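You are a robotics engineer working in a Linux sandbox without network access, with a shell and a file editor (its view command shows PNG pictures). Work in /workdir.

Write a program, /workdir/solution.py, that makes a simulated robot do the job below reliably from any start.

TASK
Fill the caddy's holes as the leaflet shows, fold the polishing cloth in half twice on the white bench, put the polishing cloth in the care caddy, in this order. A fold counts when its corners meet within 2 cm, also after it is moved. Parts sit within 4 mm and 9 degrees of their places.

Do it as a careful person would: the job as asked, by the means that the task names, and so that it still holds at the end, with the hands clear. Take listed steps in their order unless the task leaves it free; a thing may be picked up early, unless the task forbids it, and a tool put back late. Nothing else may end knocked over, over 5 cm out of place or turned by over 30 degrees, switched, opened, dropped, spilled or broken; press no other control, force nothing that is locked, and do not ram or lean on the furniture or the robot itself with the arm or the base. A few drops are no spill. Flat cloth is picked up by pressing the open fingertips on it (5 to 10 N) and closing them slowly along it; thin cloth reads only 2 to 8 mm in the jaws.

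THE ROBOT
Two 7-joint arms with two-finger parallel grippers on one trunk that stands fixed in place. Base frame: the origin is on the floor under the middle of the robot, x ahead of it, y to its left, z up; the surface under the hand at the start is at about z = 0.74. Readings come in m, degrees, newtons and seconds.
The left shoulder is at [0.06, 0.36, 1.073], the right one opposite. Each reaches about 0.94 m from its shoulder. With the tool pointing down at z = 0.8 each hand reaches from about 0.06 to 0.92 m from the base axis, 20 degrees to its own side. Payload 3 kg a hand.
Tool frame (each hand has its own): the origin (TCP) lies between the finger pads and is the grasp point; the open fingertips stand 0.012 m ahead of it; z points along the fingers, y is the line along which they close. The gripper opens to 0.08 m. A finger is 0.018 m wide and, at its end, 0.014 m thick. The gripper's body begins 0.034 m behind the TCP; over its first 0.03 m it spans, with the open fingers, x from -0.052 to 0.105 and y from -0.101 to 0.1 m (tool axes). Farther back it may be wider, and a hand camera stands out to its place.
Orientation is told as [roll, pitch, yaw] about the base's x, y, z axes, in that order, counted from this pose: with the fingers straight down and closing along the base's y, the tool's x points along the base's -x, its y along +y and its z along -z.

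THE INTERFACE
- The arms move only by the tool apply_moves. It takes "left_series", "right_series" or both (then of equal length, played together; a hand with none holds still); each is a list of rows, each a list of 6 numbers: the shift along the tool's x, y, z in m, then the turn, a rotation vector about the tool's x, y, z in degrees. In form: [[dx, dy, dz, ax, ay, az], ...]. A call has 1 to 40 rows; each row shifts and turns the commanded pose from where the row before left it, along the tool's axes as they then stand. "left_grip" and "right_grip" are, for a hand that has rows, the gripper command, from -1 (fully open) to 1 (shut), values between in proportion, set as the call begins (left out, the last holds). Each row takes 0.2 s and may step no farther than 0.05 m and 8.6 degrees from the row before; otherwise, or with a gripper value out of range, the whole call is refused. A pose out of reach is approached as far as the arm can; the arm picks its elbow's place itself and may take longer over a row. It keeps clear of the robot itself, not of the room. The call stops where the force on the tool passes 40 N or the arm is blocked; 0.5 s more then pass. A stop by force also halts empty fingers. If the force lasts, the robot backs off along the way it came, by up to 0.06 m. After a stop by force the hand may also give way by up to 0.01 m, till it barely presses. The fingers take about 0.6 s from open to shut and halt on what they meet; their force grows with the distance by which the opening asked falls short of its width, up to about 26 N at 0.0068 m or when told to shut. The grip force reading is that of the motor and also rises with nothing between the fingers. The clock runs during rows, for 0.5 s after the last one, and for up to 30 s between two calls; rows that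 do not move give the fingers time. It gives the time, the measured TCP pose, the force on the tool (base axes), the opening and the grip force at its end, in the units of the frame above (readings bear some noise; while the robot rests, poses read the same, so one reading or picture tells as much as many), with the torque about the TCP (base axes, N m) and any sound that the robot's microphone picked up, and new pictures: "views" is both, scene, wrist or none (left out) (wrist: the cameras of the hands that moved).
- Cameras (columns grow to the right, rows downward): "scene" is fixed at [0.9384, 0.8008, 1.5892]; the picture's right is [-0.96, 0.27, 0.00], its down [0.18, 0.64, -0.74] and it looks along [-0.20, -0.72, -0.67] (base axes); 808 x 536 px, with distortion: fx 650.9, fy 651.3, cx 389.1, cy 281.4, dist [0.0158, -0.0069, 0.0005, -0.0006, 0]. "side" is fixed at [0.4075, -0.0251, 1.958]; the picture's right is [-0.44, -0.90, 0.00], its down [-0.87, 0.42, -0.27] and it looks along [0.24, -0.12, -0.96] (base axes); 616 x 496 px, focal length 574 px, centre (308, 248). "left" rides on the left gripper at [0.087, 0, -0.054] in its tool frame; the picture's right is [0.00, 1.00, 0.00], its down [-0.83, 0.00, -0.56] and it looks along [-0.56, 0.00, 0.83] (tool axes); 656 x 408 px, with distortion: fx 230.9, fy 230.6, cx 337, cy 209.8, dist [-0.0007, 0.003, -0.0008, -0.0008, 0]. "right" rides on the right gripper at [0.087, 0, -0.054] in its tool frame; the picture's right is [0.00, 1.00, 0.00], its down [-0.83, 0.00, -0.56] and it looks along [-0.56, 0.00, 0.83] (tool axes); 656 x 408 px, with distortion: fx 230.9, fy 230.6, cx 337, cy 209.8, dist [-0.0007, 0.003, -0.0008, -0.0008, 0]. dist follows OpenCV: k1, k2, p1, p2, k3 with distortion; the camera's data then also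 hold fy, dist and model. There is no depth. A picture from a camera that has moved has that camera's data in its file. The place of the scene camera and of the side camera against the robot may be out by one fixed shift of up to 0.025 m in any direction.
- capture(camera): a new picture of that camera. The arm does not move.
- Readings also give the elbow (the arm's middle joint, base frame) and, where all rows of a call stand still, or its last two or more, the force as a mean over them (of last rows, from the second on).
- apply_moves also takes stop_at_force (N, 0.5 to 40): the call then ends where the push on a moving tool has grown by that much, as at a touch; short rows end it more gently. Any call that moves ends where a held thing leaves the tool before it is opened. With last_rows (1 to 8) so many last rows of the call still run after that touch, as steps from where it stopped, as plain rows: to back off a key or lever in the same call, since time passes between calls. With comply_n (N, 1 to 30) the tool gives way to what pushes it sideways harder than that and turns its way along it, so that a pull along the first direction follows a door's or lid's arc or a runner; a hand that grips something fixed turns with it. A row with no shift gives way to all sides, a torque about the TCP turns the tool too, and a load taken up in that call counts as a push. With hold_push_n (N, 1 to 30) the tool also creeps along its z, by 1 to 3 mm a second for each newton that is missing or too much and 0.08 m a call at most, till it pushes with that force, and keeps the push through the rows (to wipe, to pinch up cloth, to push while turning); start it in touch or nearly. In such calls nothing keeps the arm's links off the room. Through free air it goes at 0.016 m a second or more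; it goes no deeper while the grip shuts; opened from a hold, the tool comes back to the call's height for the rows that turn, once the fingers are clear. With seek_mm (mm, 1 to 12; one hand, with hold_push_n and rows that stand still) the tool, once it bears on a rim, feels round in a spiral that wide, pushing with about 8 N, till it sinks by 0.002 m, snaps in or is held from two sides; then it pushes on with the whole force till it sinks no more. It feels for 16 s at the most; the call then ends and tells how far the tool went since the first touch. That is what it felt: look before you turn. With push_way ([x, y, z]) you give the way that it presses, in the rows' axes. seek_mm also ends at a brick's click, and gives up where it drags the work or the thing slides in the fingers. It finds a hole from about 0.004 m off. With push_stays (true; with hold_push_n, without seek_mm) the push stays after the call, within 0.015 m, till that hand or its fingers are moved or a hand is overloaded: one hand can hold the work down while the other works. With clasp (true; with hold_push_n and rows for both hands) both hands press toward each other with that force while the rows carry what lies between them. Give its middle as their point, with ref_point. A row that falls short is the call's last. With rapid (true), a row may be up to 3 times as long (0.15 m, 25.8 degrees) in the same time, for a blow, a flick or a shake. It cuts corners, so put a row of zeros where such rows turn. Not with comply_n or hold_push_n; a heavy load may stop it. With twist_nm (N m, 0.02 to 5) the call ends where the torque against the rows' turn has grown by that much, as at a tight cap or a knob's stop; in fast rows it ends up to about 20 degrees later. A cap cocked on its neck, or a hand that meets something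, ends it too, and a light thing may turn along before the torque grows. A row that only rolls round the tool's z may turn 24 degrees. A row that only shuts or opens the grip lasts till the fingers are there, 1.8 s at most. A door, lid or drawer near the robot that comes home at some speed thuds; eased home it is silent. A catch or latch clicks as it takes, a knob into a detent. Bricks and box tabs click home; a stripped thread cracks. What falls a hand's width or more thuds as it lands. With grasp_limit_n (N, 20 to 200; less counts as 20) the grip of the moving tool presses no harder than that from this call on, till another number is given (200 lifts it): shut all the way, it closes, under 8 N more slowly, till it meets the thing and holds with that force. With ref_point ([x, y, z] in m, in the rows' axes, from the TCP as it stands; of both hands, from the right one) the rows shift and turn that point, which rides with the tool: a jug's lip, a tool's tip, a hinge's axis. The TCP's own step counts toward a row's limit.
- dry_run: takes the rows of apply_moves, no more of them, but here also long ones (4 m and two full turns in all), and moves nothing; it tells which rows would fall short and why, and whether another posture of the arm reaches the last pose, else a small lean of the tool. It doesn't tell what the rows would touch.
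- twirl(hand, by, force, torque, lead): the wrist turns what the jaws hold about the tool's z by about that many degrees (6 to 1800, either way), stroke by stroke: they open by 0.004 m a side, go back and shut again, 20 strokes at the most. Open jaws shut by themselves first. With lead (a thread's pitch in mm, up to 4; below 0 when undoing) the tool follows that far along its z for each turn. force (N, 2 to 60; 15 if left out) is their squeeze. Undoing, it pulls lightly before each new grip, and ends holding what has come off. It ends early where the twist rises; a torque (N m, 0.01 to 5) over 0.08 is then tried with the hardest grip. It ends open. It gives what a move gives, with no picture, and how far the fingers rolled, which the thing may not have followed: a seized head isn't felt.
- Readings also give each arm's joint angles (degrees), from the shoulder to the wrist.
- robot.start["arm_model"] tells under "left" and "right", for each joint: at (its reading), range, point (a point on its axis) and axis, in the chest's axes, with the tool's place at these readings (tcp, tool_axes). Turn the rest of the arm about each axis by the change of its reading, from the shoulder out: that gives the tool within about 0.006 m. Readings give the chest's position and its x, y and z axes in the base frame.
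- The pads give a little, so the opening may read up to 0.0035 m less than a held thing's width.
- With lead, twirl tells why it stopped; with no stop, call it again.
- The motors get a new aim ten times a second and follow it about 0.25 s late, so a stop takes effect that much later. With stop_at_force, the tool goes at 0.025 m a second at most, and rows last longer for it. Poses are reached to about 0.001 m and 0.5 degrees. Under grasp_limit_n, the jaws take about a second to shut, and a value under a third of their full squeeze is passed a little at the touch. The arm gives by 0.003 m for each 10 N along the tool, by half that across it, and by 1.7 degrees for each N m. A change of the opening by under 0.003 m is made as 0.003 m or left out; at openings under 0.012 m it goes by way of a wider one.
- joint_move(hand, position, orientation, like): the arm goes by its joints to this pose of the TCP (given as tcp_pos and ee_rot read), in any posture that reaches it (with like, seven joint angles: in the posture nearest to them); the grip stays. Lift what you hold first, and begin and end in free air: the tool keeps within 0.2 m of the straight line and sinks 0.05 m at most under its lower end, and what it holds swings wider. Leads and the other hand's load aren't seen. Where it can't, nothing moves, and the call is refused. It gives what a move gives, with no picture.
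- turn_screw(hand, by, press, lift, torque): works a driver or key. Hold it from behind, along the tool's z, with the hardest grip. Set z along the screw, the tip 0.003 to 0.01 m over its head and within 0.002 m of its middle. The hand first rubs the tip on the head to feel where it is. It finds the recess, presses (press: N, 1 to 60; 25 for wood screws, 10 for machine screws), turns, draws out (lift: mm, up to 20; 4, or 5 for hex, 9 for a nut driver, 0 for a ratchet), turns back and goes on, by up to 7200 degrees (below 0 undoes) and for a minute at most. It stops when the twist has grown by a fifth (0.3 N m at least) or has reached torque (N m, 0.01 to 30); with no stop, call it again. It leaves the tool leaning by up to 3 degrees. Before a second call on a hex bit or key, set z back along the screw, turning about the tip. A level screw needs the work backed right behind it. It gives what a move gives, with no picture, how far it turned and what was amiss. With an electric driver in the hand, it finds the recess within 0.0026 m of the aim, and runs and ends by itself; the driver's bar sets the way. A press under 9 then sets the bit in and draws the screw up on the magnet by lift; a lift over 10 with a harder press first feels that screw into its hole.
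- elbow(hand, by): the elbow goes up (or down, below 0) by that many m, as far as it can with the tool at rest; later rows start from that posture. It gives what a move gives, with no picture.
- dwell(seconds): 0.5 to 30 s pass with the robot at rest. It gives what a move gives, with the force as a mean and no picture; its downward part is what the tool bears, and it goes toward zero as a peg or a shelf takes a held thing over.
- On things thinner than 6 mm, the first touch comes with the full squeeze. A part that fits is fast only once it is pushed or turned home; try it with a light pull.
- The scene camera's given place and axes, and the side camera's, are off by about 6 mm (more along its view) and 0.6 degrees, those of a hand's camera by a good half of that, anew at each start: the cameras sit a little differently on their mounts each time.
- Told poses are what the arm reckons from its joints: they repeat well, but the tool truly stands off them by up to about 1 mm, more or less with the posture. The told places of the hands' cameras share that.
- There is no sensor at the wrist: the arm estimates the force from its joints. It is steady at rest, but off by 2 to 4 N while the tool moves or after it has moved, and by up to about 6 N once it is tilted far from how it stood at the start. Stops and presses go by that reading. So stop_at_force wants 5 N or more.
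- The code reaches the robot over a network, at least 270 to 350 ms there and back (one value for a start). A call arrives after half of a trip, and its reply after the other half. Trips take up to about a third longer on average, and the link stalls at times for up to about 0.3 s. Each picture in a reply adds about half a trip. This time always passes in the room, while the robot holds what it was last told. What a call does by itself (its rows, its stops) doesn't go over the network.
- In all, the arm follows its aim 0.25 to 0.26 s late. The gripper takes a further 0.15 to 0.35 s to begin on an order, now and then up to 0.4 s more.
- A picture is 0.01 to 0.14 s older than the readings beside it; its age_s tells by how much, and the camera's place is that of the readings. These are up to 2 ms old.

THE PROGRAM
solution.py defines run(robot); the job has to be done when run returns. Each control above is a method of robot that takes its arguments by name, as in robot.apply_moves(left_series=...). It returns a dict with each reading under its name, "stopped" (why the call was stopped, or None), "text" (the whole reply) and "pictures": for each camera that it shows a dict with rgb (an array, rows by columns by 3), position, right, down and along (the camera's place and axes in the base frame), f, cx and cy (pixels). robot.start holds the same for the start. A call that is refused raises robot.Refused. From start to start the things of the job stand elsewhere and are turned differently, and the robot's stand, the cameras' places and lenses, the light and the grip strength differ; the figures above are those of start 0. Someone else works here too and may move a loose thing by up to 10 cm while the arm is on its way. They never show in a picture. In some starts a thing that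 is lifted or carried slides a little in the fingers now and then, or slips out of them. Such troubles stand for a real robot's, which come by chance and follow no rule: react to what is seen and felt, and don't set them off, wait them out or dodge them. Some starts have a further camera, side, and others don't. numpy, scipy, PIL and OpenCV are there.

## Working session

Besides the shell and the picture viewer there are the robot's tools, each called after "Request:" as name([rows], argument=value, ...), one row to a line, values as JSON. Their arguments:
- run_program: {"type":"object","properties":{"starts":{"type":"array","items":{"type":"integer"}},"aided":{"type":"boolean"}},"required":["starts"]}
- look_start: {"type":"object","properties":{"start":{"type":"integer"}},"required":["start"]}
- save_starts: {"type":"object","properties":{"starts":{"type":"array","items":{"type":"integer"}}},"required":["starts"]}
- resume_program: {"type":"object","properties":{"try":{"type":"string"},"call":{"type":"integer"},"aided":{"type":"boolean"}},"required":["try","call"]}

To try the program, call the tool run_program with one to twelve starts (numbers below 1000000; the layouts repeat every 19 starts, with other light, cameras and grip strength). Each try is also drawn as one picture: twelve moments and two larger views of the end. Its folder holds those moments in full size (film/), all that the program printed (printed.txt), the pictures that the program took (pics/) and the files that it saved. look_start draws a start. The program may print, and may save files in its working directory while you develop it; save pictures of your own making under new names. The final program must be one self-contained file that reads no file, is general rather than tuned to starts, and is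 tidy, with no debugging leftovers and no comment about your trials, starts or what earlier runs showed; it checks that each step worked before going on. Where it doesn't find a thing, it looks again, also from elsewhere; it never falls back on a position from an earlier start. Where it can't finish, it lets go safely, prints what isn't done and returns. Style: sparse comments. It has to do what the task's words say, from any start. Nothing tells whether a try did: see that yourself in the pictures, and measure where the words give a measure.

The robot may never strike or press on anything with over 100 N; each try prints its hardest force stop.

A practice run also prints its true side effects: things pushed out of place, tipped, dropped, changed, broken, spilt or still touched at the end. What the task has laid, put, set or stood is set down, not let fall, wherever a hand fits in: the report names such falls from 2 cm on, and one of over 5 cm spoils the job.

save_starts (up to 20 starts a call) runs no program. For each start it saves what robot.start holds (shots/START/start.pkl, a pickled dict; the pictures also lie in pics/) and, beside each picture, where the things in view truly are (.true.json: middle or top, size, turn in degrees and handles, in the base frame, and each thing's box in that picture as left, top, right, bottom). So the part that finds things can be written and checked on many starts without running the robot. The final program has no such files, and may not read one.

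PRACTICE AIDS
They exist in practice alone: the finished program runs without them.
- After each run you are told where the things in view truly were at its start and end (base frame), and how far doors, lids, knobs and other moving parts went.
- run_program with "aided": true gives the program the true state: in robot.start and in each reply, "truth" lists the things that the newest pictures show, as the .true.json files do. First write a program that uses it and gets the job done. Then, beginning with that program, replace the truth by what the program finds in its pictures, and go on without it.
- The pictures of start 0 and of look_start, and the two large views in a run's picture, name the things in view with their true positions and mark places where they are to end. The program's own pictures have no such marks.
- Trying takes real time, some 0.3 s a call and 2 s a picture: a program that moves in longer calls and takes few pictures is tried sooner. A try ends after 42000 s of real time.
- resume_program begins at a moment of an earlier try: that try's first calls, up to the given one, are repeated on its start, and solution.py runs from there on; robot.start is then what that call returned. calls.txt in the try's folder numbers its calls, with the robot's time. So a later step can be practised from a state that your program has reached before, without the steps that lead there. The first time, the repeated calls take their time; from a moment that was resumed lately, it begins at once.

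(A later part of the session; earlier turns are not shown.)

```bash
cd /workdir; cat src/e_fill.py
```

```text
Stance = namedtuple("Stance", "score p R foot axis")
SLACK, CARRY = 0.015, 0.06
PROBES = [(0, 0), (2.5, 0), (-2.5, 0), (5, 0), (-5, 0), (0, 2.5), (0, -2.5), (3, 2.6), (-3, -2.6), (3, -2.6), (-3, 2.6)]


class Grip(namedtuple("Grip", "lean foot width roll")):
    """lean: of the hand when the part stands; foot: the part's, in tool axes; roll: of the hand round a lying part."""

    def load(self, name):
        return name, self.foot, Z @ ori(0, self.lean)


def upright(axis):
    return axis[2] > 0.99


def standing(axis):
    return axis[2] > 0.8


def tip_drop(lean):
    """How far the fingertips of a leaning hand reach below its grasp point."""
    return TIP * np.cos(np.radians(lean)) + 0.01 * np.sin(np.radians(abs(lean)))


def grips(name, axis):
    hold, width = np.divide(KINDS[name].hold, 1000)
    if standing(axis):
        return [Grip(lean, -Z * (hold + tip_drop(lean) - TIP) @ ori(0, lean), width, 0)
                for lean in (0, -12, 12, -24, 24, -36, 32, -48, 42, 52)]
    found = []
    for hold, width in [(hold, width)] + [(share * height(name), 2 * radius(name)) for share in (0.6, 0.42, 0.2)]:
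        for lean, roll in grid([-48, 48, -56, 58, -62, -70, -78, 75, -88, 88], [0, -9, 9, -17, 17]).reshape(-1, 2):
            depth = radius(name) - 0.001 - ((width + SLACK) / 2 + 0.014) * np.sin(np.radians(abs(roll)))
            if depth > (0.004 if abs(lean) >= 70 else 0.0055):
                short = max(0.0, tip_drop(90 - abs(lean)) - depth)
                found.append(Grip(lean, (X * short * np.sign(lean) - Z * hold) @ ori(0, lean), width, roll))
    return found


def stances(hand, foot, axis, grip, balls):
    """Hand poses that have the part at this pose, the roomiest first."""
    tilt = about(np.cross(Z, axis), np.degrees(np.arccos(axis[2])))
    near, found = balls[norm(balls[:, :3] - foot) < 0.35], []
    for yaw in np.arange(*yaw_range(hand, foot), 10) if standing(axis) else [bearing(axis) + 180 * (grip.lean < 0) + grip.roll]:
        R = tilt @ ori(yaw, grip.lean)
        p = foot - R @ grip.foot
        slack = min(ease(hand, p, R), ease(hand, p + Z * 0.1, R))
        gap = hand_gap(p, R, grip.width + SLACK, near) if slack > 0.002 else -1
        if gap > 0.001:
            crowding = 0.13 - norm(near[:, :3] - wrist_place(hand, p, R)).min(initial=0.13)
            found.append(Stance(min(gap, 0.018) + 2 * min(gap, 0.008) + 0.3 * (min(slack, 0.05) - crowding), p, R, foot, axis))
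    return sorted(found, key=lambda s: -s.score)


class Filler(Bench):
    """Puts the parts into the caddy's holes."""

    def free_spots(self, balls):
        spots = grid(np.arange(self.edge + 0.1, 0.72, 0.03), np.arange(-0.15, 0.26, 0.03), [BENCH]).reshape(-1, 3)
        room = norm(spots[:, None, :2] - balls[:, :2]).min(1)
        room[norm(spots[:, :2] - self.caddy[:2]) < 0.2] = 0
        return spots[np.argsort(0.1 * norm(spots - [0.6, 0, BENCH]) - np.minimum(room, 0.14))[:2]]

    def destinations(self, hand, name, grip, home):
        """Stances at the part's hole if it is to go home, or else at a free spot where it can be gripped anew."""
        balls = self.balls(name)
        found = stances(hand, hole_place(self.caddy, name, SOCKET), Z, grip, balls) if home else []
        if found:
            return found
        spots = self.free_spots(balls)
        goals = [(s, Z, 0.1) for s in spots if -grip.foot @ (Z @ ori(0, grip.lean)) > 0.4 * height(name)]
        if abs(grip.lean) > 45:
            goals += [(spots[0] + Z * radius(name) - heading(a) * 0.05, heading(a), 0.2) for a in (-60, -90, -120)]
        found = [s._replace(score=s.score - cost) for foot, axis, cost in goals for s in stances(hand, foot, axis, grip, balls)]
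        return sorted(found, key=lambda s: -s.score)

    def route(self, hand, stops):
        way, last = [], self.pose(hand)
        for p, R in stops:
            way += sweep(hand, (at(last[0], max(last[0][2], 0.95)), last[1]), (at(p, 0.95), R), 90) + [(p, R)]
            last = p, R
        return way

    def plan(self, name, home):
        """The hand, grip and stance that take the part from where it is, or None."""
        balls = self.balls(name)
        for hand in ("right", "left"):
            options = []
            for grip in grips(name, self.parts[name][1]):
                sources = stances(hand, *self.parts[name], grip, balls)
                for goal in self.destinations(hand, name, grip, home)[:12] if sources else []:
                    for source in sources:
                        turning = len(sweep(hand, source[1:3], goal[1:3], 30)) + len(sweep(hand, self.pose(hand), source[1:3], 30)) / 2
                        cost = 1e-4 * abs(grip.lean) + 8e-4 * abs(grip.roll) + 6e-4 * turning
                        options.append((source.score + goal.score - cost, grip, source, goal))
            options.sort(key=lambda o: -o[0])
            while options:
                _, grip, source, goal = options[0]
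                if self.reaches(hand, self.route(hand, [source[1:3], goal[1:3]])):
                    L('# plan', name, hand, grip.lean, 'roll', grip.roll, mm(norm(grip.foot)), round(source.score, 3), round(goal.score, 3), goal.foot)  #D
                    return hand, grip, source
                L('# no reach', hand, grip.lean)  #D
                bad = 2 if not self.reaches(hand, self.route(hand, [source[1:3]])) else 3
                options = [o for o in options if o[1].lean != grip.lean or angle_between(o[bad].R, options[0][bad].R) > 25]
        return None

    def pick(self, name, hand, grip, stance, sure):
        """Grip the part; tell whether it was there and is held. sure: it has just been searched for."""
        p, R, up = stance.p, stance.R, stance.axis if standing(stance.axis) else Z
        DBG.tag = 'hover ' + name  #D
        self.park("left" if hand == "right" else "right")
        if not self.travel(hand, p + up * max(0.895 - p[2], 0.06), R, grip=grip.width + SLACK, views="wrist"):
            return False
        foot, _, quality = refine_part([self.view(hand)], name, stance.foot, stance.axis)
        DBG.part('hover', name, foot, _, quality)  #D
        off = norm(foot - stance.foot)
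        if quality < (0.15 if sure else 0.3) or (off > (0.003 if hand == "right" else 0.008) and not sure):
            return False
        if hand == "right" and upright(stance.axis) and off < 0.003:
            p = p + (foot - stance.foot) / 2
        DBG.tag = 'down ' + name  #D
        if self.go(hand, p, R, step=0.02, stop_at_force=12) or self.go(hand, p, R, step=0.005, stop_at_force=8):
            self.rest([hand], 1, grip=0.0)
            if abs(self.width(hand) - grip.width + 0.001) < 0.005:
                DBG.tag = 'carry ' + name  #D
                self.shift([hand], up * 0.035, step=0.012)
                return True
            self.rest([hand], 1, grip=grip.width + SLACK)
        self.shift([hand], up * 0.08, step=0.02)
        return False

    def holds(self, hand):
        return self.width(hand) > 0.008 and "left the tool" not in (self.reading["stopped"] or "")

    def hover(self, hand, goal, load):
        """Hold the part low beside its hole, on the tray's side if may be, so that the camera sees both."""
        name, R = load[0], goal.R
        spots = [goal.p + Z * CARRY]
        if goal.foot[2] == SOCKET and hand == "right":
            rim = at(goal.foot, RIM) + heading(np.arange(0, 360, 30)) * (KINDS[name].hole[1] / 1000 + 0.004)
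            balls, span = self.balls(name), np.arange(-0.075, 0.08, 0.015)
            shifts = grid(span, span, [CARRY, 0.08, 0.1, 0.12]).reshape(-1, 3)
            costs = shifts[:, 2] + 0.4 * norm((goal.foot + shifts - self.tray())[:, :2]) + 0.3 * norm(shifts[:, :2])
            for p in goal.p + shifts[costs.argsort()]:
                fingers = [[*(p + R[:, 1] * side), 0.018] for side in (-0.018, 0.018)]
                hiding = np.vstack([balls[balls[:, 2] > RIM], part_balls(name, p + R @ load[1], R @ load[2]), fingers])
                if in_sight(p, R, rim, hiding) and ease(hand, p, R) > 0.008 and clear(p, R, load, balls):
                    spots.insert(0, p)
                    break
            L('# spot', mm(spots[0] - goal.p), len(spots))  #D
        DBG.drop(self, hand, name, spots[0], R, load)  #D
        return any(self.holds(hand) and self.travel(hand, p, R, load, views="wrist") for p in spots)

    def carry(self, hand, name, grip, home, play):
        """Bring the part over its destination; return the stance there, or None, and the grip as it now is.

        play: the swing in the fingers, in degrees, that is put down to the picture.
        """
        DBG.tag = 'carry ' + name  #D
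        for attempt in range(6):
            if not self.holds(hand):
                break
            load = grip.load(name)
            goals = sorted(self.destinations(hand, name, grip, home)[:12], key=lambda s: 6e-4 * len(sweep(hand, self.pose(hand), s[1:3], 30)) - s.score)
            goal = next((s for s in goals if self.reaches(hand, self.route(hand, [s[1:3]]))), None)
            if goal is None:
                break
            if not self.hover(hand, goal, load) or not self.holds(hand):
                continue
            view = self.view(hand)
            p, R = view.tool
            foot, axis = held_pose(view, name, p + R @ load[1], R @ load[2])
            DBG.part('held %s' % (DBG.held,), name, foot, axis, 0)  #D
            swing = np.degrees(np.arcsin(np.cross(R @ load[2], axis) @ R[:, 1]))
            if abs(swing) > play * (1 + attempt / 2):
                grip = grip._replace(lean=grip.lean + swing, foot=(foot - p) @ R)
                continue
            slid = (p + R @ load[1] - foot) @ axis
            if slid > 0.007:
                goal = goal._replace(p=goal.p + goal.axis * slid)
            if goal.foot[2] != SOCKET or hand == "left":
                return goal, grip
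            before = self.caddy
            if not self.find_caddy([view]):
                self.shift([hand], Z * 0.06)
                self.follow_caddy(self.look_at(hole_place(self.caddy, name), load, 1.03))
                if attempt < 1 or norm(self.caddy[:2] - before[:2]) > 0.008:
                    continue
            hole = hole_place(self.caddy, name, SOCKET)
            DBG.hole(name, hole)  #D
            return goal._replace(p=goal.p + hole - goal.foot, foot=hole), grip
        return None, grip

    def sink(self, hand, p, R, lowest):
        """Lower the held part toward p till it bears on something; return the height left over p."""
        for _ in range(3):
            self.follow({hand: [(at(p, lowest + z), R) for z in np.linspace(0.006, 0, 7)]}, step=0.003, stop_at_force=6)
            left = self.pose(hand)[0][2] - p[2]
            if not 0.004 < left < RIM - SOCKET - 0.005 or not self.holds(hand):
                break
        return left

    def set_down(self, hand, name, goal, grip):
        """Lower the part into its hole, feeling round the rim for it, or onto the bench."""
        DBG.tag = 'in'  #D
        rim = RIM - SOCKET if goal.foot[2] == SOCKET else 0.01
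        ahead, start = unit(np.cross(goal.R[:, 1], Z)), rim + 0.005
        lowest = min(goal.p[2], (goal.foot - goal.R @ grip.foot)[2]) - 0.004
        self.travel(hand, goal.p + Z * (rim + 0.025), goal.R, grip.load(name))
        for a, b in PROBES:
            if not self.holds(hand):
                return False
            aim = goal.p + (ahead * a + goal.R[:, 1] * b) / 1000
            if self.pose(hand)[0][2] < aim[2] + start:
                self.go(hand, at(self.pose(hand)[0], aim[2] + start), goal.R)
            self.go(hand, aim + Z * start, goal.R, step=0.005, stop_at_force=8)
            left = self.sink(hand, aim, goal.R, lowest)
            L('# probe', a, b, mm(left))  #D
            if left < start - 0.014 or goal.foot[2] != SOCKET:
                return self.holds(hand)
            start = max(start, left + 0.006)
        return False

    def move(self, name, hand, grip, stance, home, sure):
        """Take the part to its hole or a free spot, and find out where it has ended."""
        spot = stance.foot
        if self.pick(name, hand, grip, stance, sure):
            del self.parts[name]
            for turn in range(4):
                goal, grip = self.carry(hand, name, grip, home and turn < 2, 10 if upright(stance.axis) and not turn else 3)
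                if not self.holds(hand) or (goal and self.set_down(hand, name, goal, grip)):
                    break
            else:
                raise Trouble(f"the {name} could not be set down")
            spot, placed = self.pose(hand)[0], self.holds(hand)
            DBG.tag = 'up ' + name  #D
            self.rest([hand], 1, grip=grip.width + SLACK)
            self.go(hand, at(spot, max(0.91, spot[2] + 0.03)), self.pose(hand)[1], step=0.025, views="wrist")
            if placed:
                self.parts[name], spot = (goal.foot, goal.axis), goal.foot
                if spot[2] == SOCKET and refine_part([self.view(hand)], name, spot, Z, 0.002)[2] > 0.22:
                    return
        self.search(name, spot)

    def rolls(self, name):
        """Shifts of a lying part, sideways or else lengthways, that meet nothing and end where it can be gripped."""
        foot, axis = self.parts[name]
        balls, own = self.balls(name), part_balls(name, foot, axis)
        ways = heading(bearing(axis) + np.array([90, -90, 0, 180]))
        for way in sorted(ways, key=lambda w: abs(w @ axis) + w @ (foot - [0.6, -0.05, 0])):
            shifts = np.outer(np.arange(0, 0.15, 0.01), way)
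            gaps = np.array([(norm(own[:, None, :3] + s - balls[:, :3]) - own[:, 3:]).min(0) - balls[:, 3] for s in shifts])
            free = (gaps > np.minimum(gaps[0], 0) - 0.004).all(1) & (own[:, 0].min() + shifts[:, 0] > self.edge + 0.02)
            for shift in shifts[np.minimum.accumulate(free)][2::2]:
                self.parts[name] = foot + shift, axis
                plan = self.plan(name, True)
                self.parts[name] = foot, axis
                if plan:
                    yield shift
                    break

    def nudge(self, name):
        """Push a lying part clear with the shut fingers, from behind or else from above; tell whether it was tried."""
        foot, axis = self.parts[name]
        r, middle, balls, others = radius(name), foot + axis * 0.42 * height(name), self.balls(), self.balls(name)
        for shift in self.rolls(name):
            way, options, lengthways = unit(shift), [], abs(unit(shift) @ axis) > 0.5
            rear = foot + axis * height(name) * (way @ axis < 0) if lengthways else middle - way * r
            pushes = [(rear - way * back - Z * r / 2, shift + way * (back - 0.005), False) for back in (0.013, 0.024)]
            pushes += [(middle + way * ahead + Z * (r + 0.004), shift if lengthways else way * min(2 * r, 0.028), True) for ahead in (-0.002, 0.004)]
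            for tips, stroke, above in pushes:
                for turn, lean in grid([0, 180, -25, 25, 155, 205, -90, 90], np.arange(-45, 46, 15)).reshape(-1, 2):
                    R = ori(bearing(way) + turn, lean)
                    p = tips - at(R[:, 2], 0) * TIP + Z * tip_drop(lean)
                    gap = min(hand_gap(p + stroke * u, R, 0, others if u else balls) for u in np.linspace(0, 1, 5))
                    cost = 0.1 * above + 2e-4 * (abs(lean) + abs(wrap(2 * turn))) - min(gap, 0.008)
                    options += [(cost + 0.02 * (h == "left"), h, p, R, stroke, above) for h in HANDS
                                if gap > 0.0005 and min(ease(h, p + Z * z, R) for z in (0, 0.1)) > 0.002]
            for _, hand, p, R, stroke, above in sorted(options, key=lambda o: o[0])[:10]:
                if not self.reaches(hand, self.route(hand, [(p, R), (p + stroke, R)])):
                    continue
                DBG.tag = 'nudge ' + name; L('# nudge', name, hand, mm(shift), mm(stroke), above, np.round(R[:, 2], 2))  #D
                self.park("left" if hand == "right" else "right")
                if self.travel(hand, p + Z * 0.08, R, grip=0.0) and self.go(hand, p, R, step=0.01, stop_at_force=8):
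                    if above:
                        self.rest([hand], 5, hold_push_n=5)
                    self.shift([hand], stroke, step=0.004, **({"hold_push_n": 5} if above else {"stop_at_force": 10}))
                self.shift([hand], Z * 0.08, step=0.02)
                self.rest([hand], 1, grip=0.08)
                self.search(name, middle + stroke)
                return True
        return False

    def stow(self, name):
        """Seat the part; where it lies awkwardly or others stand in the hand's way, make room first."""
        places = []
        for attempt in range(14):
            foot, axis = self.parts[name]
            if upright(axis) and norm((foot - hole_place(self.caddy, name))[:2]) < 0.004:
                del self.parts[name]
                self.seated.append(name)
                return
            self.unwind("right", 35)
            places.append(foot)
            if not standing(axis) and (norm(places - foot) < 0.012).sum() > 2 and self.nudge(name):
                places.clear()
                continue
            middle = foot + axis * height(name) / 2
            gaps = {n: norm((self.parts[n][0] - middle)[:2]) for n in self.parts if n != name}
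            for other in [name] + sorted((n for n in gaps if gaps[n] < 0.16), key=gaps.get):
                plan = self.plan(other, other == name)
                if plan:
                    self.move(other, *plan, other == name, other == name and attempt > 0)
                if plan or (other == name and not standing(axis) and self.nudge(name)):
                    break
            else:
                raise Trouble(f"no way was found to grip the {name}")
        raise Trouble(f"the {name} could not be stowed")

    def fill(self):
        self.survey()
        for name in KINDS:
            self.stow(name)
            DBG.part('seated %.0f' % self.reading['clock'], name, hole_place(self.caddy, name, SOCKET), Z, 0)  #D
        DBG.tag = 'filled'  #D
        views = self.look_at((self.caddy + self.holder) * [0.5, 0.5, 0], z=1.04)
        self.renew(views)
        for name in KINDS:
            hole = hole_place(self.caddy, name, SOCKET)
            if refine_part(views, name, hole, Z)[2] < 0.29:
                L('# note not seated', name)  #D
                self.seated.remove(name)
                self.search(name, hole)
                self.stow(name)
```

```bash
cd /workdir; cat src/a_head.py src/c_arms.py src/d_bench.py
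```

```text
"""Fill the care caddy, fold the polishing cloth twice and lay it in the caddy's tray."""
from collections import namedtuple
from contextlib import suppress

import cv2
import numpy as np
from scipy import ndimage
from scipy.optimize import least_squares
from scipy.spatial.transform import Rotation as Rot

X, Y, Z = np.eye(3)
DOWN = np.diag([-1.0, 1.0, -1.0])
HANDS = ("left", "right")
SHOULDER = {"left": np.array([0.06, 0.36, 1.073]), "right": np.array([0.06, -0.36, 1.073])}
BENCH, FLAT, TRAY, SOCKET, HOLDER_TOP, RIM = 0.740, 0.7415, 0.746, 0.748, 0.760, 0.7745
CADDY, HOLDER, TRAY_HALF = (0.266, 0.26), (0.164, 0.036), (0.1, 0.124)
TIP, CAMERA, GAZE = 0.012, np.array([0.087, 0, -0.054]), np.array([-0.56, 0, 0.83])
LEAFLET_SLOPE = 0.635

# Low and high corners of boxes in tool axes that cover a shut finger and the rest of the hand.
FINGER = np.array([[(-10, 0, -12), (-11, 0, -40)], [(10, 16, 12), (11, 28, -12)]]) / 1000
BODY = np.array([[(-24, -102, -55), (-33, -104, -110), (-53, -23, -110), (0, -20, -110), (-70, -70, -280)],
                 [(24, 102, -34), (33, 104, -50), (0, 23, -38), (107, 20, -35), (70, 70, -110)]]) / 1000

# Lengths in mm. hole: place along the row and radius; hold: grip height and width;
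# bands: from, to, radius and colour.
Kind = namedtuple("Kind", "hole hold bands")
KINDS = {
    "polish bottle": Kind((99, 22.1), (110, 24), [(0, 50.3, 21, "blue"), (50.3, 80.8, 21, "label"),
                                                  (80.8, 88, 20.8, "blue"), (100.3, 117, 11.8, "white")]),
    "oil bottle": Kind((44, 18.1), (95, 24), [(0, 34.8, 17, "brown"), (42.3, 65.5, 17, "label"),
                                              (65.5, 74, 16.8, "brown"), (85.8, 102, 11.9, "black")]),
    "marker": Kind((2, 10.2), (80, 19), [(0, 60, 9, "grey"), (60, 96, 9.2, "black")]),
    "brush": Kind((-34, 8.2), (77, 15), [(0, 71, 6.9, "green"), (87.6, 102.3, 7.3, "cream")]),
    "red crayon": Kind((-70, 11.2), (51, 20), [(0, 58, 10, "red"), (58, 72, 8.4, "black")]),
    "yellow crayon": Kind((-108, 11.2), (51, 20), [(0, 58, 10, "yellow"), (58, 72, 8.4, "tan")]),
}


class Trouble(Exception):
    pass


def unit(v):
    return v / np.maximum(np.linalg.norm(v, axis=-1, keepdims=True), 1e-9)


def norm(v):
    return np.linalg.norm(v, axis=-1)


def at(p, z):
    return np.array([p[0], p[1], z])


def heading(deg):
    a = np.radians(deg)
    return np.stack([np.cos(a), np.sin(a), 0 * a], -1)


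def bearing(v):
    return np.degrees(np.arctan2(v[1], v[0]))


def wrap(deg):
    return (deg + 180) % 360 - 180


def about(axis, deg):
    return Rot.from_rotvec(unit(axis) * np.radians(deg)).as_matrix()


def ori(yaw, lean=0.0):
    """Tool axes; a positive lean tips the fingers away from the camera's side."""
    return Rot.from_euler("yz", [-lean, yaw], degrees=True).as_matrix() @ DOWN


def angle_between(a, b):
    return np.degrees(Rot.from_matrix(a.T @ b).magnitude())


def height(name):
    return KINDS[name].bands[-1][1] / 1000


def radius(name):
    return KINDS[name].bands[0][2] / 1000


class Arms:
    """Absolute poses on top of the robot's relative rows."""

    def __init__(self, robot):
        self.robot, self.reading, self.asked = robot, robot.start, dict.fromkeys(HANDS, 0.08)

    def pose(self, hand):
        turn = Rot.from_euler("xyz", self.reading[hand + "_ee_rot"], degrees=True)
        return np.array(self.reading[hand + "_tcp_pos"]), turn.as_matrix() @ DOWN

    def width(self, hand):
        return self.reading[hand + "_grip_width"]

    def rows(self, ways, step, turn):
        now = {h: self.pose(h) for h in ways}
        rows = {h: [] for h in ways}
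        for goals in zip(*ways.values()):
            legs = {h: (p - now[h][0], Rot.from_matrix(now[h][1].T @ R).as_rotvec()) for h, (p, R) in zip(ways, goals)}
            n = max(1, *(int(np.ceil(max(norm(s) / step, np.degrees(norm(w)) / turn))) for s, w in legs.values()))
            for h, (shift, w) in legs.items():
                for i in range(n):
                    axes = now[h][1] @ Rot.from_rotvec(w * i / n).as_matrix()
                    rows[h].append([*(shift @ axes / n).tolist(), *(np.degrees(w) / n).tolist()])
            now = dict(zip(ways, goals))
        return rows

    def play(self, rows, grip=None, **options):
        """grip: the opening asked, in m."""
        for h in rows if grip is not None else ():
            self.asked[h], options[h + "_grip"] = grip, float(np.clip(1 - grip / 0.04, -1, 1))
        for i in range(0, len(next(iter(rows.values()))), 40):
            self.reading = self.robot.apply_moves(**{h + "_series": r[i:i + 40] for h, r in rows.items()}, **options)
            DBG.call(self.reading, rows)  #D
            if self.reading["stopped"]:
                return False
        return True

    def follow(self, ways, step=0.04, turn=8.0, **options):
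        """Move through the poses; tell whether the last one was reached."""
        done = self.play(self.rows(ways, step, turn), **options)
        if done and not all(self.near(h, way[-1]) for h, way in ways.items()): L('!! short', DBG.tag, [(mm(self.pose(h)[0] - w[-1][0]), round(angle_between(self.pose(h)[1], w[-1][1]))) for h, w in ways.items()])  #D
        return done and all(self.near(h, way[-1]) for h, way in ways.items())

    def near(self, hand, goal, within=0.005):
        p, R = self.pose(hand)
        return norm(p - goal[0]) < within and angle_between(R, goal[1]) < 4

    def go(self, hand, p, R, **options):
        return self.follow({hand: [(p, R)]}, **options)

    def shift(self, hands, by, **options):
        return self.follow({h: [(self.pose(h)[0] + by, self.pose(h)[1])] for h in hands}, **options)

    def rest(self, hands, count, **options):
        return self.play({h: [[0.0] * 6] * count for h in hands}, **options)

    def by_joints(self, hand, p, R, like):
        turn = Rot.from_matrix(R @ DOWN).as_euler("xyz", degrees=True)
        with suppress(self.robot.Refused):
            self.reading = self.robot.joint_move(hand=hand, position=p.tolist(), orientation=turn.tolist(), like=like)
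            DBG.call(self.reading, [hand])  #D

    def reaches(self, hand, way):
        rows = self.rows({hand: way}, 0.3, 45.0)[hand]
        try:
            return "every row is in reach" in self.robot.dry_run(**{hand + "_series": rows})["text"]
        except self.robot.Refused:
            return False


def hand_gap(p, R, opening, balls):
    """Distance from the hand and the space in its jaws to the balls (x, y, z, radius), and from its body to the bench."""
    low, high = np.vstack([FINGER[0], BODY[0]]), np.vstack([FINGER[1] + Y * opening / 2, BODY[1]])
    q = (balls[:, :3] - p) @ R
    q[:, 1] = abs(q[:, 1])
    gap = norm(np.maximum(np.maximum(low - q[:, None], q[:, None] - high), 0)).min(1) - balls[:, 3]
    return min(gap.min(initial=1), p[2] + np.minimum(*BODY * R[2]).sum(1).min() - BENCH)


def clear(p, R, load, balls):
    """Whether the hand, and a held part even if it has slid down, keep away from the balls."""
    near = balls[norm(balls[:, :3] - p) < 0.3]
    if not load:
        return hand_gap(p, R, 0.05, near) > 0.018
    own = part_balls(load[0], p + R @ load[1], R @ load[2])[::2]
    own = np.vstack([own, own - [0, 0, 0.025 - radius(load[0]), 0]])
    gap = (norm(own[:, None, :3] - near[:, :3]) - own[:, 3:] - near[:, 3]).min(initial=1)
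    return min(gap, hand_gap(p, R, 2 * radius(load[0]), near)) > 0.01


def in_sight(p, R, points, balls):
    """Whether the hand's camera looks down on the points with no ball in between."""
    eye = p + R @ CAMERA
    rays = points - eye
    if (unit(rays) @ R @ GAZE).min() < 0.79 or unit(rays)[:, 2].mean() > -0.55:
        return False
    along = np.clip((balls[:, :3] - eye) @ rays.T / (rays ** 2).sum(1), 0, 1)
    return (norm(eye + along[..., None] * rays - balls[:, None, :3]) > balls[:, 3:]).all()


def wrist_place(hand, p, R):
    z = R[:, 2]
    out = p - 0.21 * z - SHOULDER[hand]
    return p - 0.21 * z - 0.088 * unit(out - (out @ z) * z)


def ease(hand, p, R):
    """How far (m, roughly) a pose is from the arm's full stretch, full fold and straight wrist."""
    wrist = wrist_place(hand, p, R) - SHOULDER[hand]
    span = norm(wrist)
    if span > 0.719:
        return 0.719 - span
    bend = np.arccos(np.clip((span ** 2 + 0.393 ** 2 - 0.327 ** 2) / (2 * span * 0.393), -1, 1)) - 0.21
    forearm = about(np.cross(Z, wrist), np.degrees(bend)) @ unit(wrist)
    return min(0.719 - span, span - 0.25, 0.1 * np.arccos(np.clip(forearm @ R[:, 2], -1, 1)))


def drawn_in(hand, p, R, margin):
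    """The pose, moved toward the shoulder as far as the arm's reach demands."""
    while ease(hand, p, R) < margin and norm((p - SHOULDER[hand])[:2]) > 0.5:
        p = p - unit(at(p - SHOULDER[hand], 0)) * 0.01
    return p, R


def yaw_range(hand, p):
    middle = bearing(p - SHOULDER[hand]) + (45 if hand == "right" else -45)
    return middle - 150, middle + 150


def sweep(hand, a, b, turn=45.0, step=1.0, bow=0.0):
    """Poses from a to b, bowed out to the left, that roll the wrist the way its range allows."""
    ends = []
    for p, R in (a, b):
        lean = Rot.from_rotvec(unit(np.cross(R[:, 2], Z)) * np.arccos(np.clip(-R[2, 2], -1, 1)))
        middle = np.mean(yaw_range(hand, p))
        yaw = middle + wrap(bearing(-lean.inv().apply(R[:, 0])) - middle)
        ends.append(np.r_[p, lean.as_rotvec(degrees=True) @ about(Z, yaw), yaw])
    change = ends[1] - ends[0]
    count = int(max(norm(change[3:]) / turn, norm(change[:3]) / step)) + 2
    aside = np.outer(np.sin(np.linspace(0, np.pi, count)), np.cross(Z, unit(at(change, 0)))) * bow
    return [(x[:3] + out, about(Z, x[6]) @ about(x[3:6], norm(x[3:6])) @ DOWN)
            for x, out in zip(np.linspace(*ends, count), aside)]


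PARK = {"left": (np.array([0.5, 0.48, 1.06]), ori(-60)), "right": (np.array([0.5, -0.48, 1.06]), ori(60))}
# Postures as place, yaw and joint angles. With the elbow out the wrist stays bent low down near the trunk.
ELBOW_UP = {hand: ([0.575, y, 1.06], 0, [0, -5, 0, 125, 0, 60, 0]) for hand, y in zip(HANDS, (0.33, -0.33))}
ELBOW_OUT = {"left": ([0.5, 0.3, 1.0], -90, [-87, 63, 106, 138, -61, 80, -38]),
             "right": ([0.5, -0.12, 1.0], 90, [-59, 52, 98, 129, -55, 73, -23])}
SURVEY = [((0.62, -0.02, 1.04), -65), ((0.66, 0, 1.04), 0), ((0.66, -0.3, 1.04), 0), ((0.66, -0.26, 1.04), 90),
          ((0.7, -0.2, 1.05), 170)]
BENCH_BOX = (0.3, 1.0, -0.55, 0.4)


def around(spot, reach):
    return spot[0] - reach, spot[0] + reach, spot[1] - reach, spot[1] + reach


class Bench(Arms):
    """What is known of the things on the bench, and moving and looking among them."""

    def __init__(self, robot):
        super().__init__(robot)
        self.fix = {h: np.zeros(6) for h in HANDS}
        self.parts, self.seated = {}, []
        self.caddy = self.holder = self.leaflet = self.edge = self.cloth = None

    def view(self, hand):
        return View(self.reading["pictures"][hand], self.fix[hand], self.pose(hand), self.width(hand))

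    def tray(self):
        return at(self.caddy, TRAY) - heading(self.caddy[2]) * 0.03

    def balls(self, skip=None):
        poses = {**self.parts, **{n: (hole_place(self.caddy, n, SOCKET), Z) for n in self.seated}}
        balls = [part_balls(n, *pose) for n, pose in poses.items() if n != skip]
        for depth in (0.002, 0.014, 0.026) if self.caddy is not None else ():
            middle, row, side = at(self.caddy, RIM - depth), heading(self.caddy[2]), heading(self.caddy[2] + 90)
            balls += [slab_balls(middle + row * 0.102, row * 0.03, side * 0.128), slab_balls(middle - row * 0.131, row * 0.002, side * 0.128)]
            balls += [slab_balls(middle + side * s, row * 0.131, side * 0.002) for s in (-0.127, 0.127)]
        for depth in (0.002, 0.012) if self.holder is not None else ():
            balls.append(slab_balls(at(self.holder, HOLDER_TOP - depth), heading(self.holder[2]) * 0.081, heading(self.holder[2] + 90) * 0.017))
        return np.vstack(balls + [[[0, 0, 0, 0]] if self.leaflet is None else self.leaflet])

    def travel(self, hand, p, R, load=None, **options):
        """Cross to the pose; an elbow that locks on the way, bent past straight, is bent back first."""
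        if self.cross(hand, p, R, load, **options):
            return True
        joints = self.reading[hand + "_joint angles"]
        if joints[3] > 20 or self.reading["stopped"]:
            return False
        L('# note elbow locked', joints)  #D
        here, turned = self.pose(hand)
        self.by_joints(hand, *drawn_in(hand, here + Z * 0.01, turned, 0.025), [*joints[:3], 60, *joints[4:]])
        return self.cross(hand, p, R, load, **options)

    def cross(self, hand, p, R, load, **options):
        """Go over at the lowest clear height; load is a held part with its foot and axis in tool axes."""
        here, turned = self.pose(hand)
        balls = self.balls(load and load[0])
        routes = grid(np.arange(min(here[2], p[2]), 1.1, 0.01), np.arange(-5, 6) * 0.02 if load else [0]).reshape(-1, 2)
        inner = np.minimum(here, p) - [0.005, 0.02, 0.005]
        for z, bow in [*routes[np.argsort(abs(routes) @ [1, 0.3])], (1.1, 0)]:
            ends = (at(here, max(z, here[2])), turned), (at(p, max(z, p[2])), R)
            way = sweep(hand, *ends, 10, 0.02, bow)[1:-1]
            if bow and any(ease(hand, *pose) < 0.005 or (pose[0] < np.minimum(inner, [self.edge + 0.1, 1, 1])).any() for pose in way):
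                continue
            if all(clear(*pose, load, balls) for pose in way):
                break
        first, *between, last = sweep(hand, *ends, 45, 0.045 if bow else 1, bow)
        return self.follow({hand: [first, *(drawn_in(hand, *pose, 0.005) for pose in between), last] + [(p, R)] * 3},
                           step=0.025 if load else 0.04, **options)

    def park(self, hand):
        if not self.near(hand, PARK[hand], 0.03):
            self.shift([hand], Z * max(0.0, 0.96 - self.pose(hand)[0][2]))
            self.unwind(hand)
            self.travel(hand, *PARK[hand], grip=0.08)

    def posture(self, hand, p, yaw, joints):
        DBG.tag = 'ready'  #D
        self.travel(hand, np.array(p), ori(yaw), grip=0.08)
        self.by_joints(hand, np.array(p), ori(yaw), joints)

    def unwind(self, hand, swing=180):
        """Return to the usual posture if the wrist has flipped over or the elbow has swung out by more degrees."""
        joints = self.reading[hand + "_joint angles"]
        if abs(joints[4]) - joints[5] > 110 or abs(joints[2]) > swing:
            if swing == 180: L('# note unwind', hand, joints)  #D
            self.posture(hand, *ELBOW_UP[hand])

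    def look(self, stands, load=None, lean=-5):
        """Views of the right hand's camera; with no load given the hand opens."""
        self.park("left")
        if load is None:
            self.unwind("right")
        views = []
        for p, yaw in stands:
            p, R = drawn_in("right", np.array(p), ori(yaw, lean), 0.02)
            while hand_gap(p, R, 0.08, self.balls()) < 0.03:
                p = p + [-0.01, 0, 0.005]
            if not self.travel("right", p, R, load, grip=0.08 if load is None else None, views="wrist"):
                self.rest(["right"], 2, views="wrist")
            views.append(self.view("right"))
        return views

    def look_at(self, spot, load=None, z=0.98):
        yaws = (-50, 40, 130)
        return self.look([(at(spot - heading(yaw) * 0.05, z), yaw) for yaw in yaws], load)

    def survey(self):
        views = [self.view("right")]
        for shift in (0, -0.08, 0.08):
            views += self.look([(np.add(p, [0, shift, 0]), yaw) for p, yaw in SURVEY])
            if self.find_caddy(views, calibrate=True) or self.find_caddy(views, rough_caddy(views, KINDS), True):
                self.leaflet = find_leaflet(views) if self.leaflet is None else self.leaflet
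                self.locate(views, BENCH_BOX, [n for n in KINDS if n not in self.parts])
                self.edge = find_edge(views)
                if len(self.parts) == len(KINDS) and self.leaflet is not None and self.edge:
                    break
        else:
            raise Trouble("the caddy, its parts, the leaflet and the bench's edge were not all found")
        self.cloth = rough_cloth(views)
        marker, brush = self.parts["marker"][0], self.parts["brush"][0]
        self.holder = np.r_[(0.75 * marker + 0.25 * brush)[:2], bearing(brush - marker)]

    def find_caddy(self, views, guess=None, calibrate=False):
        """Update the caddy's pose from its empty holes; tell whether they are where expected."""
        caddy = self.caddy if guess is None else guess
        if caddy is None:
            return False
        empty = [n for n in KINDS if n not in self.seated]
        for within in (0.008, 0.003):
            seen = [(v, n, spot_hole(v, hole_place(caddy, n), KINDS[n].hole[1] / 1000, within)) for v in views for n in empty]
            seen = [s for s in seen if s[2] is not None]
            if len({s[1] for s in seen}) < (1 if len(views) == 1 else (len(empty) + 1) // 2):
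                return False
            caddy = fit_caddy(seen, caddy, self.fix["right"] if calibrate else None)
        self.caddy = caddy
        return True

    def follow_caddy(self, views):
        """Update the caddy's pose, even if it has been moved."""
        empty = [n for n in KINDS if n not in self.seated]
        return self.find_caddy(views) or self.find_caddy(views, rough_caddy(views, empty, self.caddy))

    def renew(self, views):
        """Follow the filled caddy and the holder, if they have been moved."""
        self.caddy = rough_caddy(views, [], self.caddy)
        DBG.place('caddy', self.caddy)  #D
        self.holder = find_box(views, HOLDER_TOP, HOLDER, self.holder, beside=self.caddy)
        DBG.place('holder', self.holder)  #D

    def floors(self, name, spots):
        inside = (abs((spots - at(self.caddy, 0)) @ about(Z, self.caddy[2])) < 0.13).all(1)
        if name in ("marker", "brush"):
            return np.vstack([spots + Z * TRAY, spots[~inside & (self.holder is not None)] + Z * BENCH])
        return spots + Z * np.where(inside, TRAY, BENCH)[:, None]

    def locate(self, views, box, names, least=0.45):
        """Find the parts, standing or lying; return those that were found."""
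        found = []
        for name in names:
            taken = [part_balls(n, *self.parts[n]) for n in self.parts if n in found or n not in names]
            taken += [part_balls(n, hole_place(self.caddy, n, SOCKET), Z) for n in self.seated]
            taken = np.vstack(taken + [[[0, 0, 0, 0]] if self.leaflet is None else self.leaflet])
            best = seek_part(views, name, box, False, taken, self.floors)
            if best[2] < 0.6:
                askew = seek_part(views, name, box if best[2] < 0.48 else around(best[0], 0.06), True, taken, self.floors)
                DBG.part('  up', name, *best); DBG.part('  askew', name, *askew)  #D
                # Stains pass for a lying part more easily, except for the oil bottle, which shows faintly against wood.
                best = askew if askew[2] > max(best[2] + 0.04, least + 0.12 * (name != "oil bottle")) else best
            DBG.part('locate', name, *best)  #D
            if best[2] > least:
                self.parts[name] = best[:2]
                found.append(name)
        return found

    def search(self, name, spot):
        """Look for a part around the spot, and failing that over the whole bench."""
        DBG.tag = 'search ' + name  #D
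        self.parts.pop(name, None)
        for wide, least in ((False, 0.45), (True, 0.45), (False, 0.36), (True, 0.36)):
            views = self.look(SURVEY) if wide else self.look_at(spot)
            self.follow_caddy(views)
            hole = hole_place(self.caddy, name, SOCKET)
            if refine_part(views, name, hole, Z, 0.002)[2] > 0.33:
                self.parts[name] = hole, Z
                return
            box = BENCH_BOX if wide else around(spot, 0.2)
            if not self.locate(views, box, [name], least):
                continue
            self.locate(views, box, [n for n in self.parts if n != name and norm((self.parts[n][0] - spot)[:2]) < 0.15])
            foot, axis = self.parts[name]
            middle = foot + axis * height(name) / 2
            if axis[2] > 0.99 and not wide:
                return
            if self.locate(self.look_at(middle, z=0.94), around(middle, 0.08), [name], least - 0.04):
                return
            del self.parts[name]
        raise Trouble(f"the {name} was not found")
```

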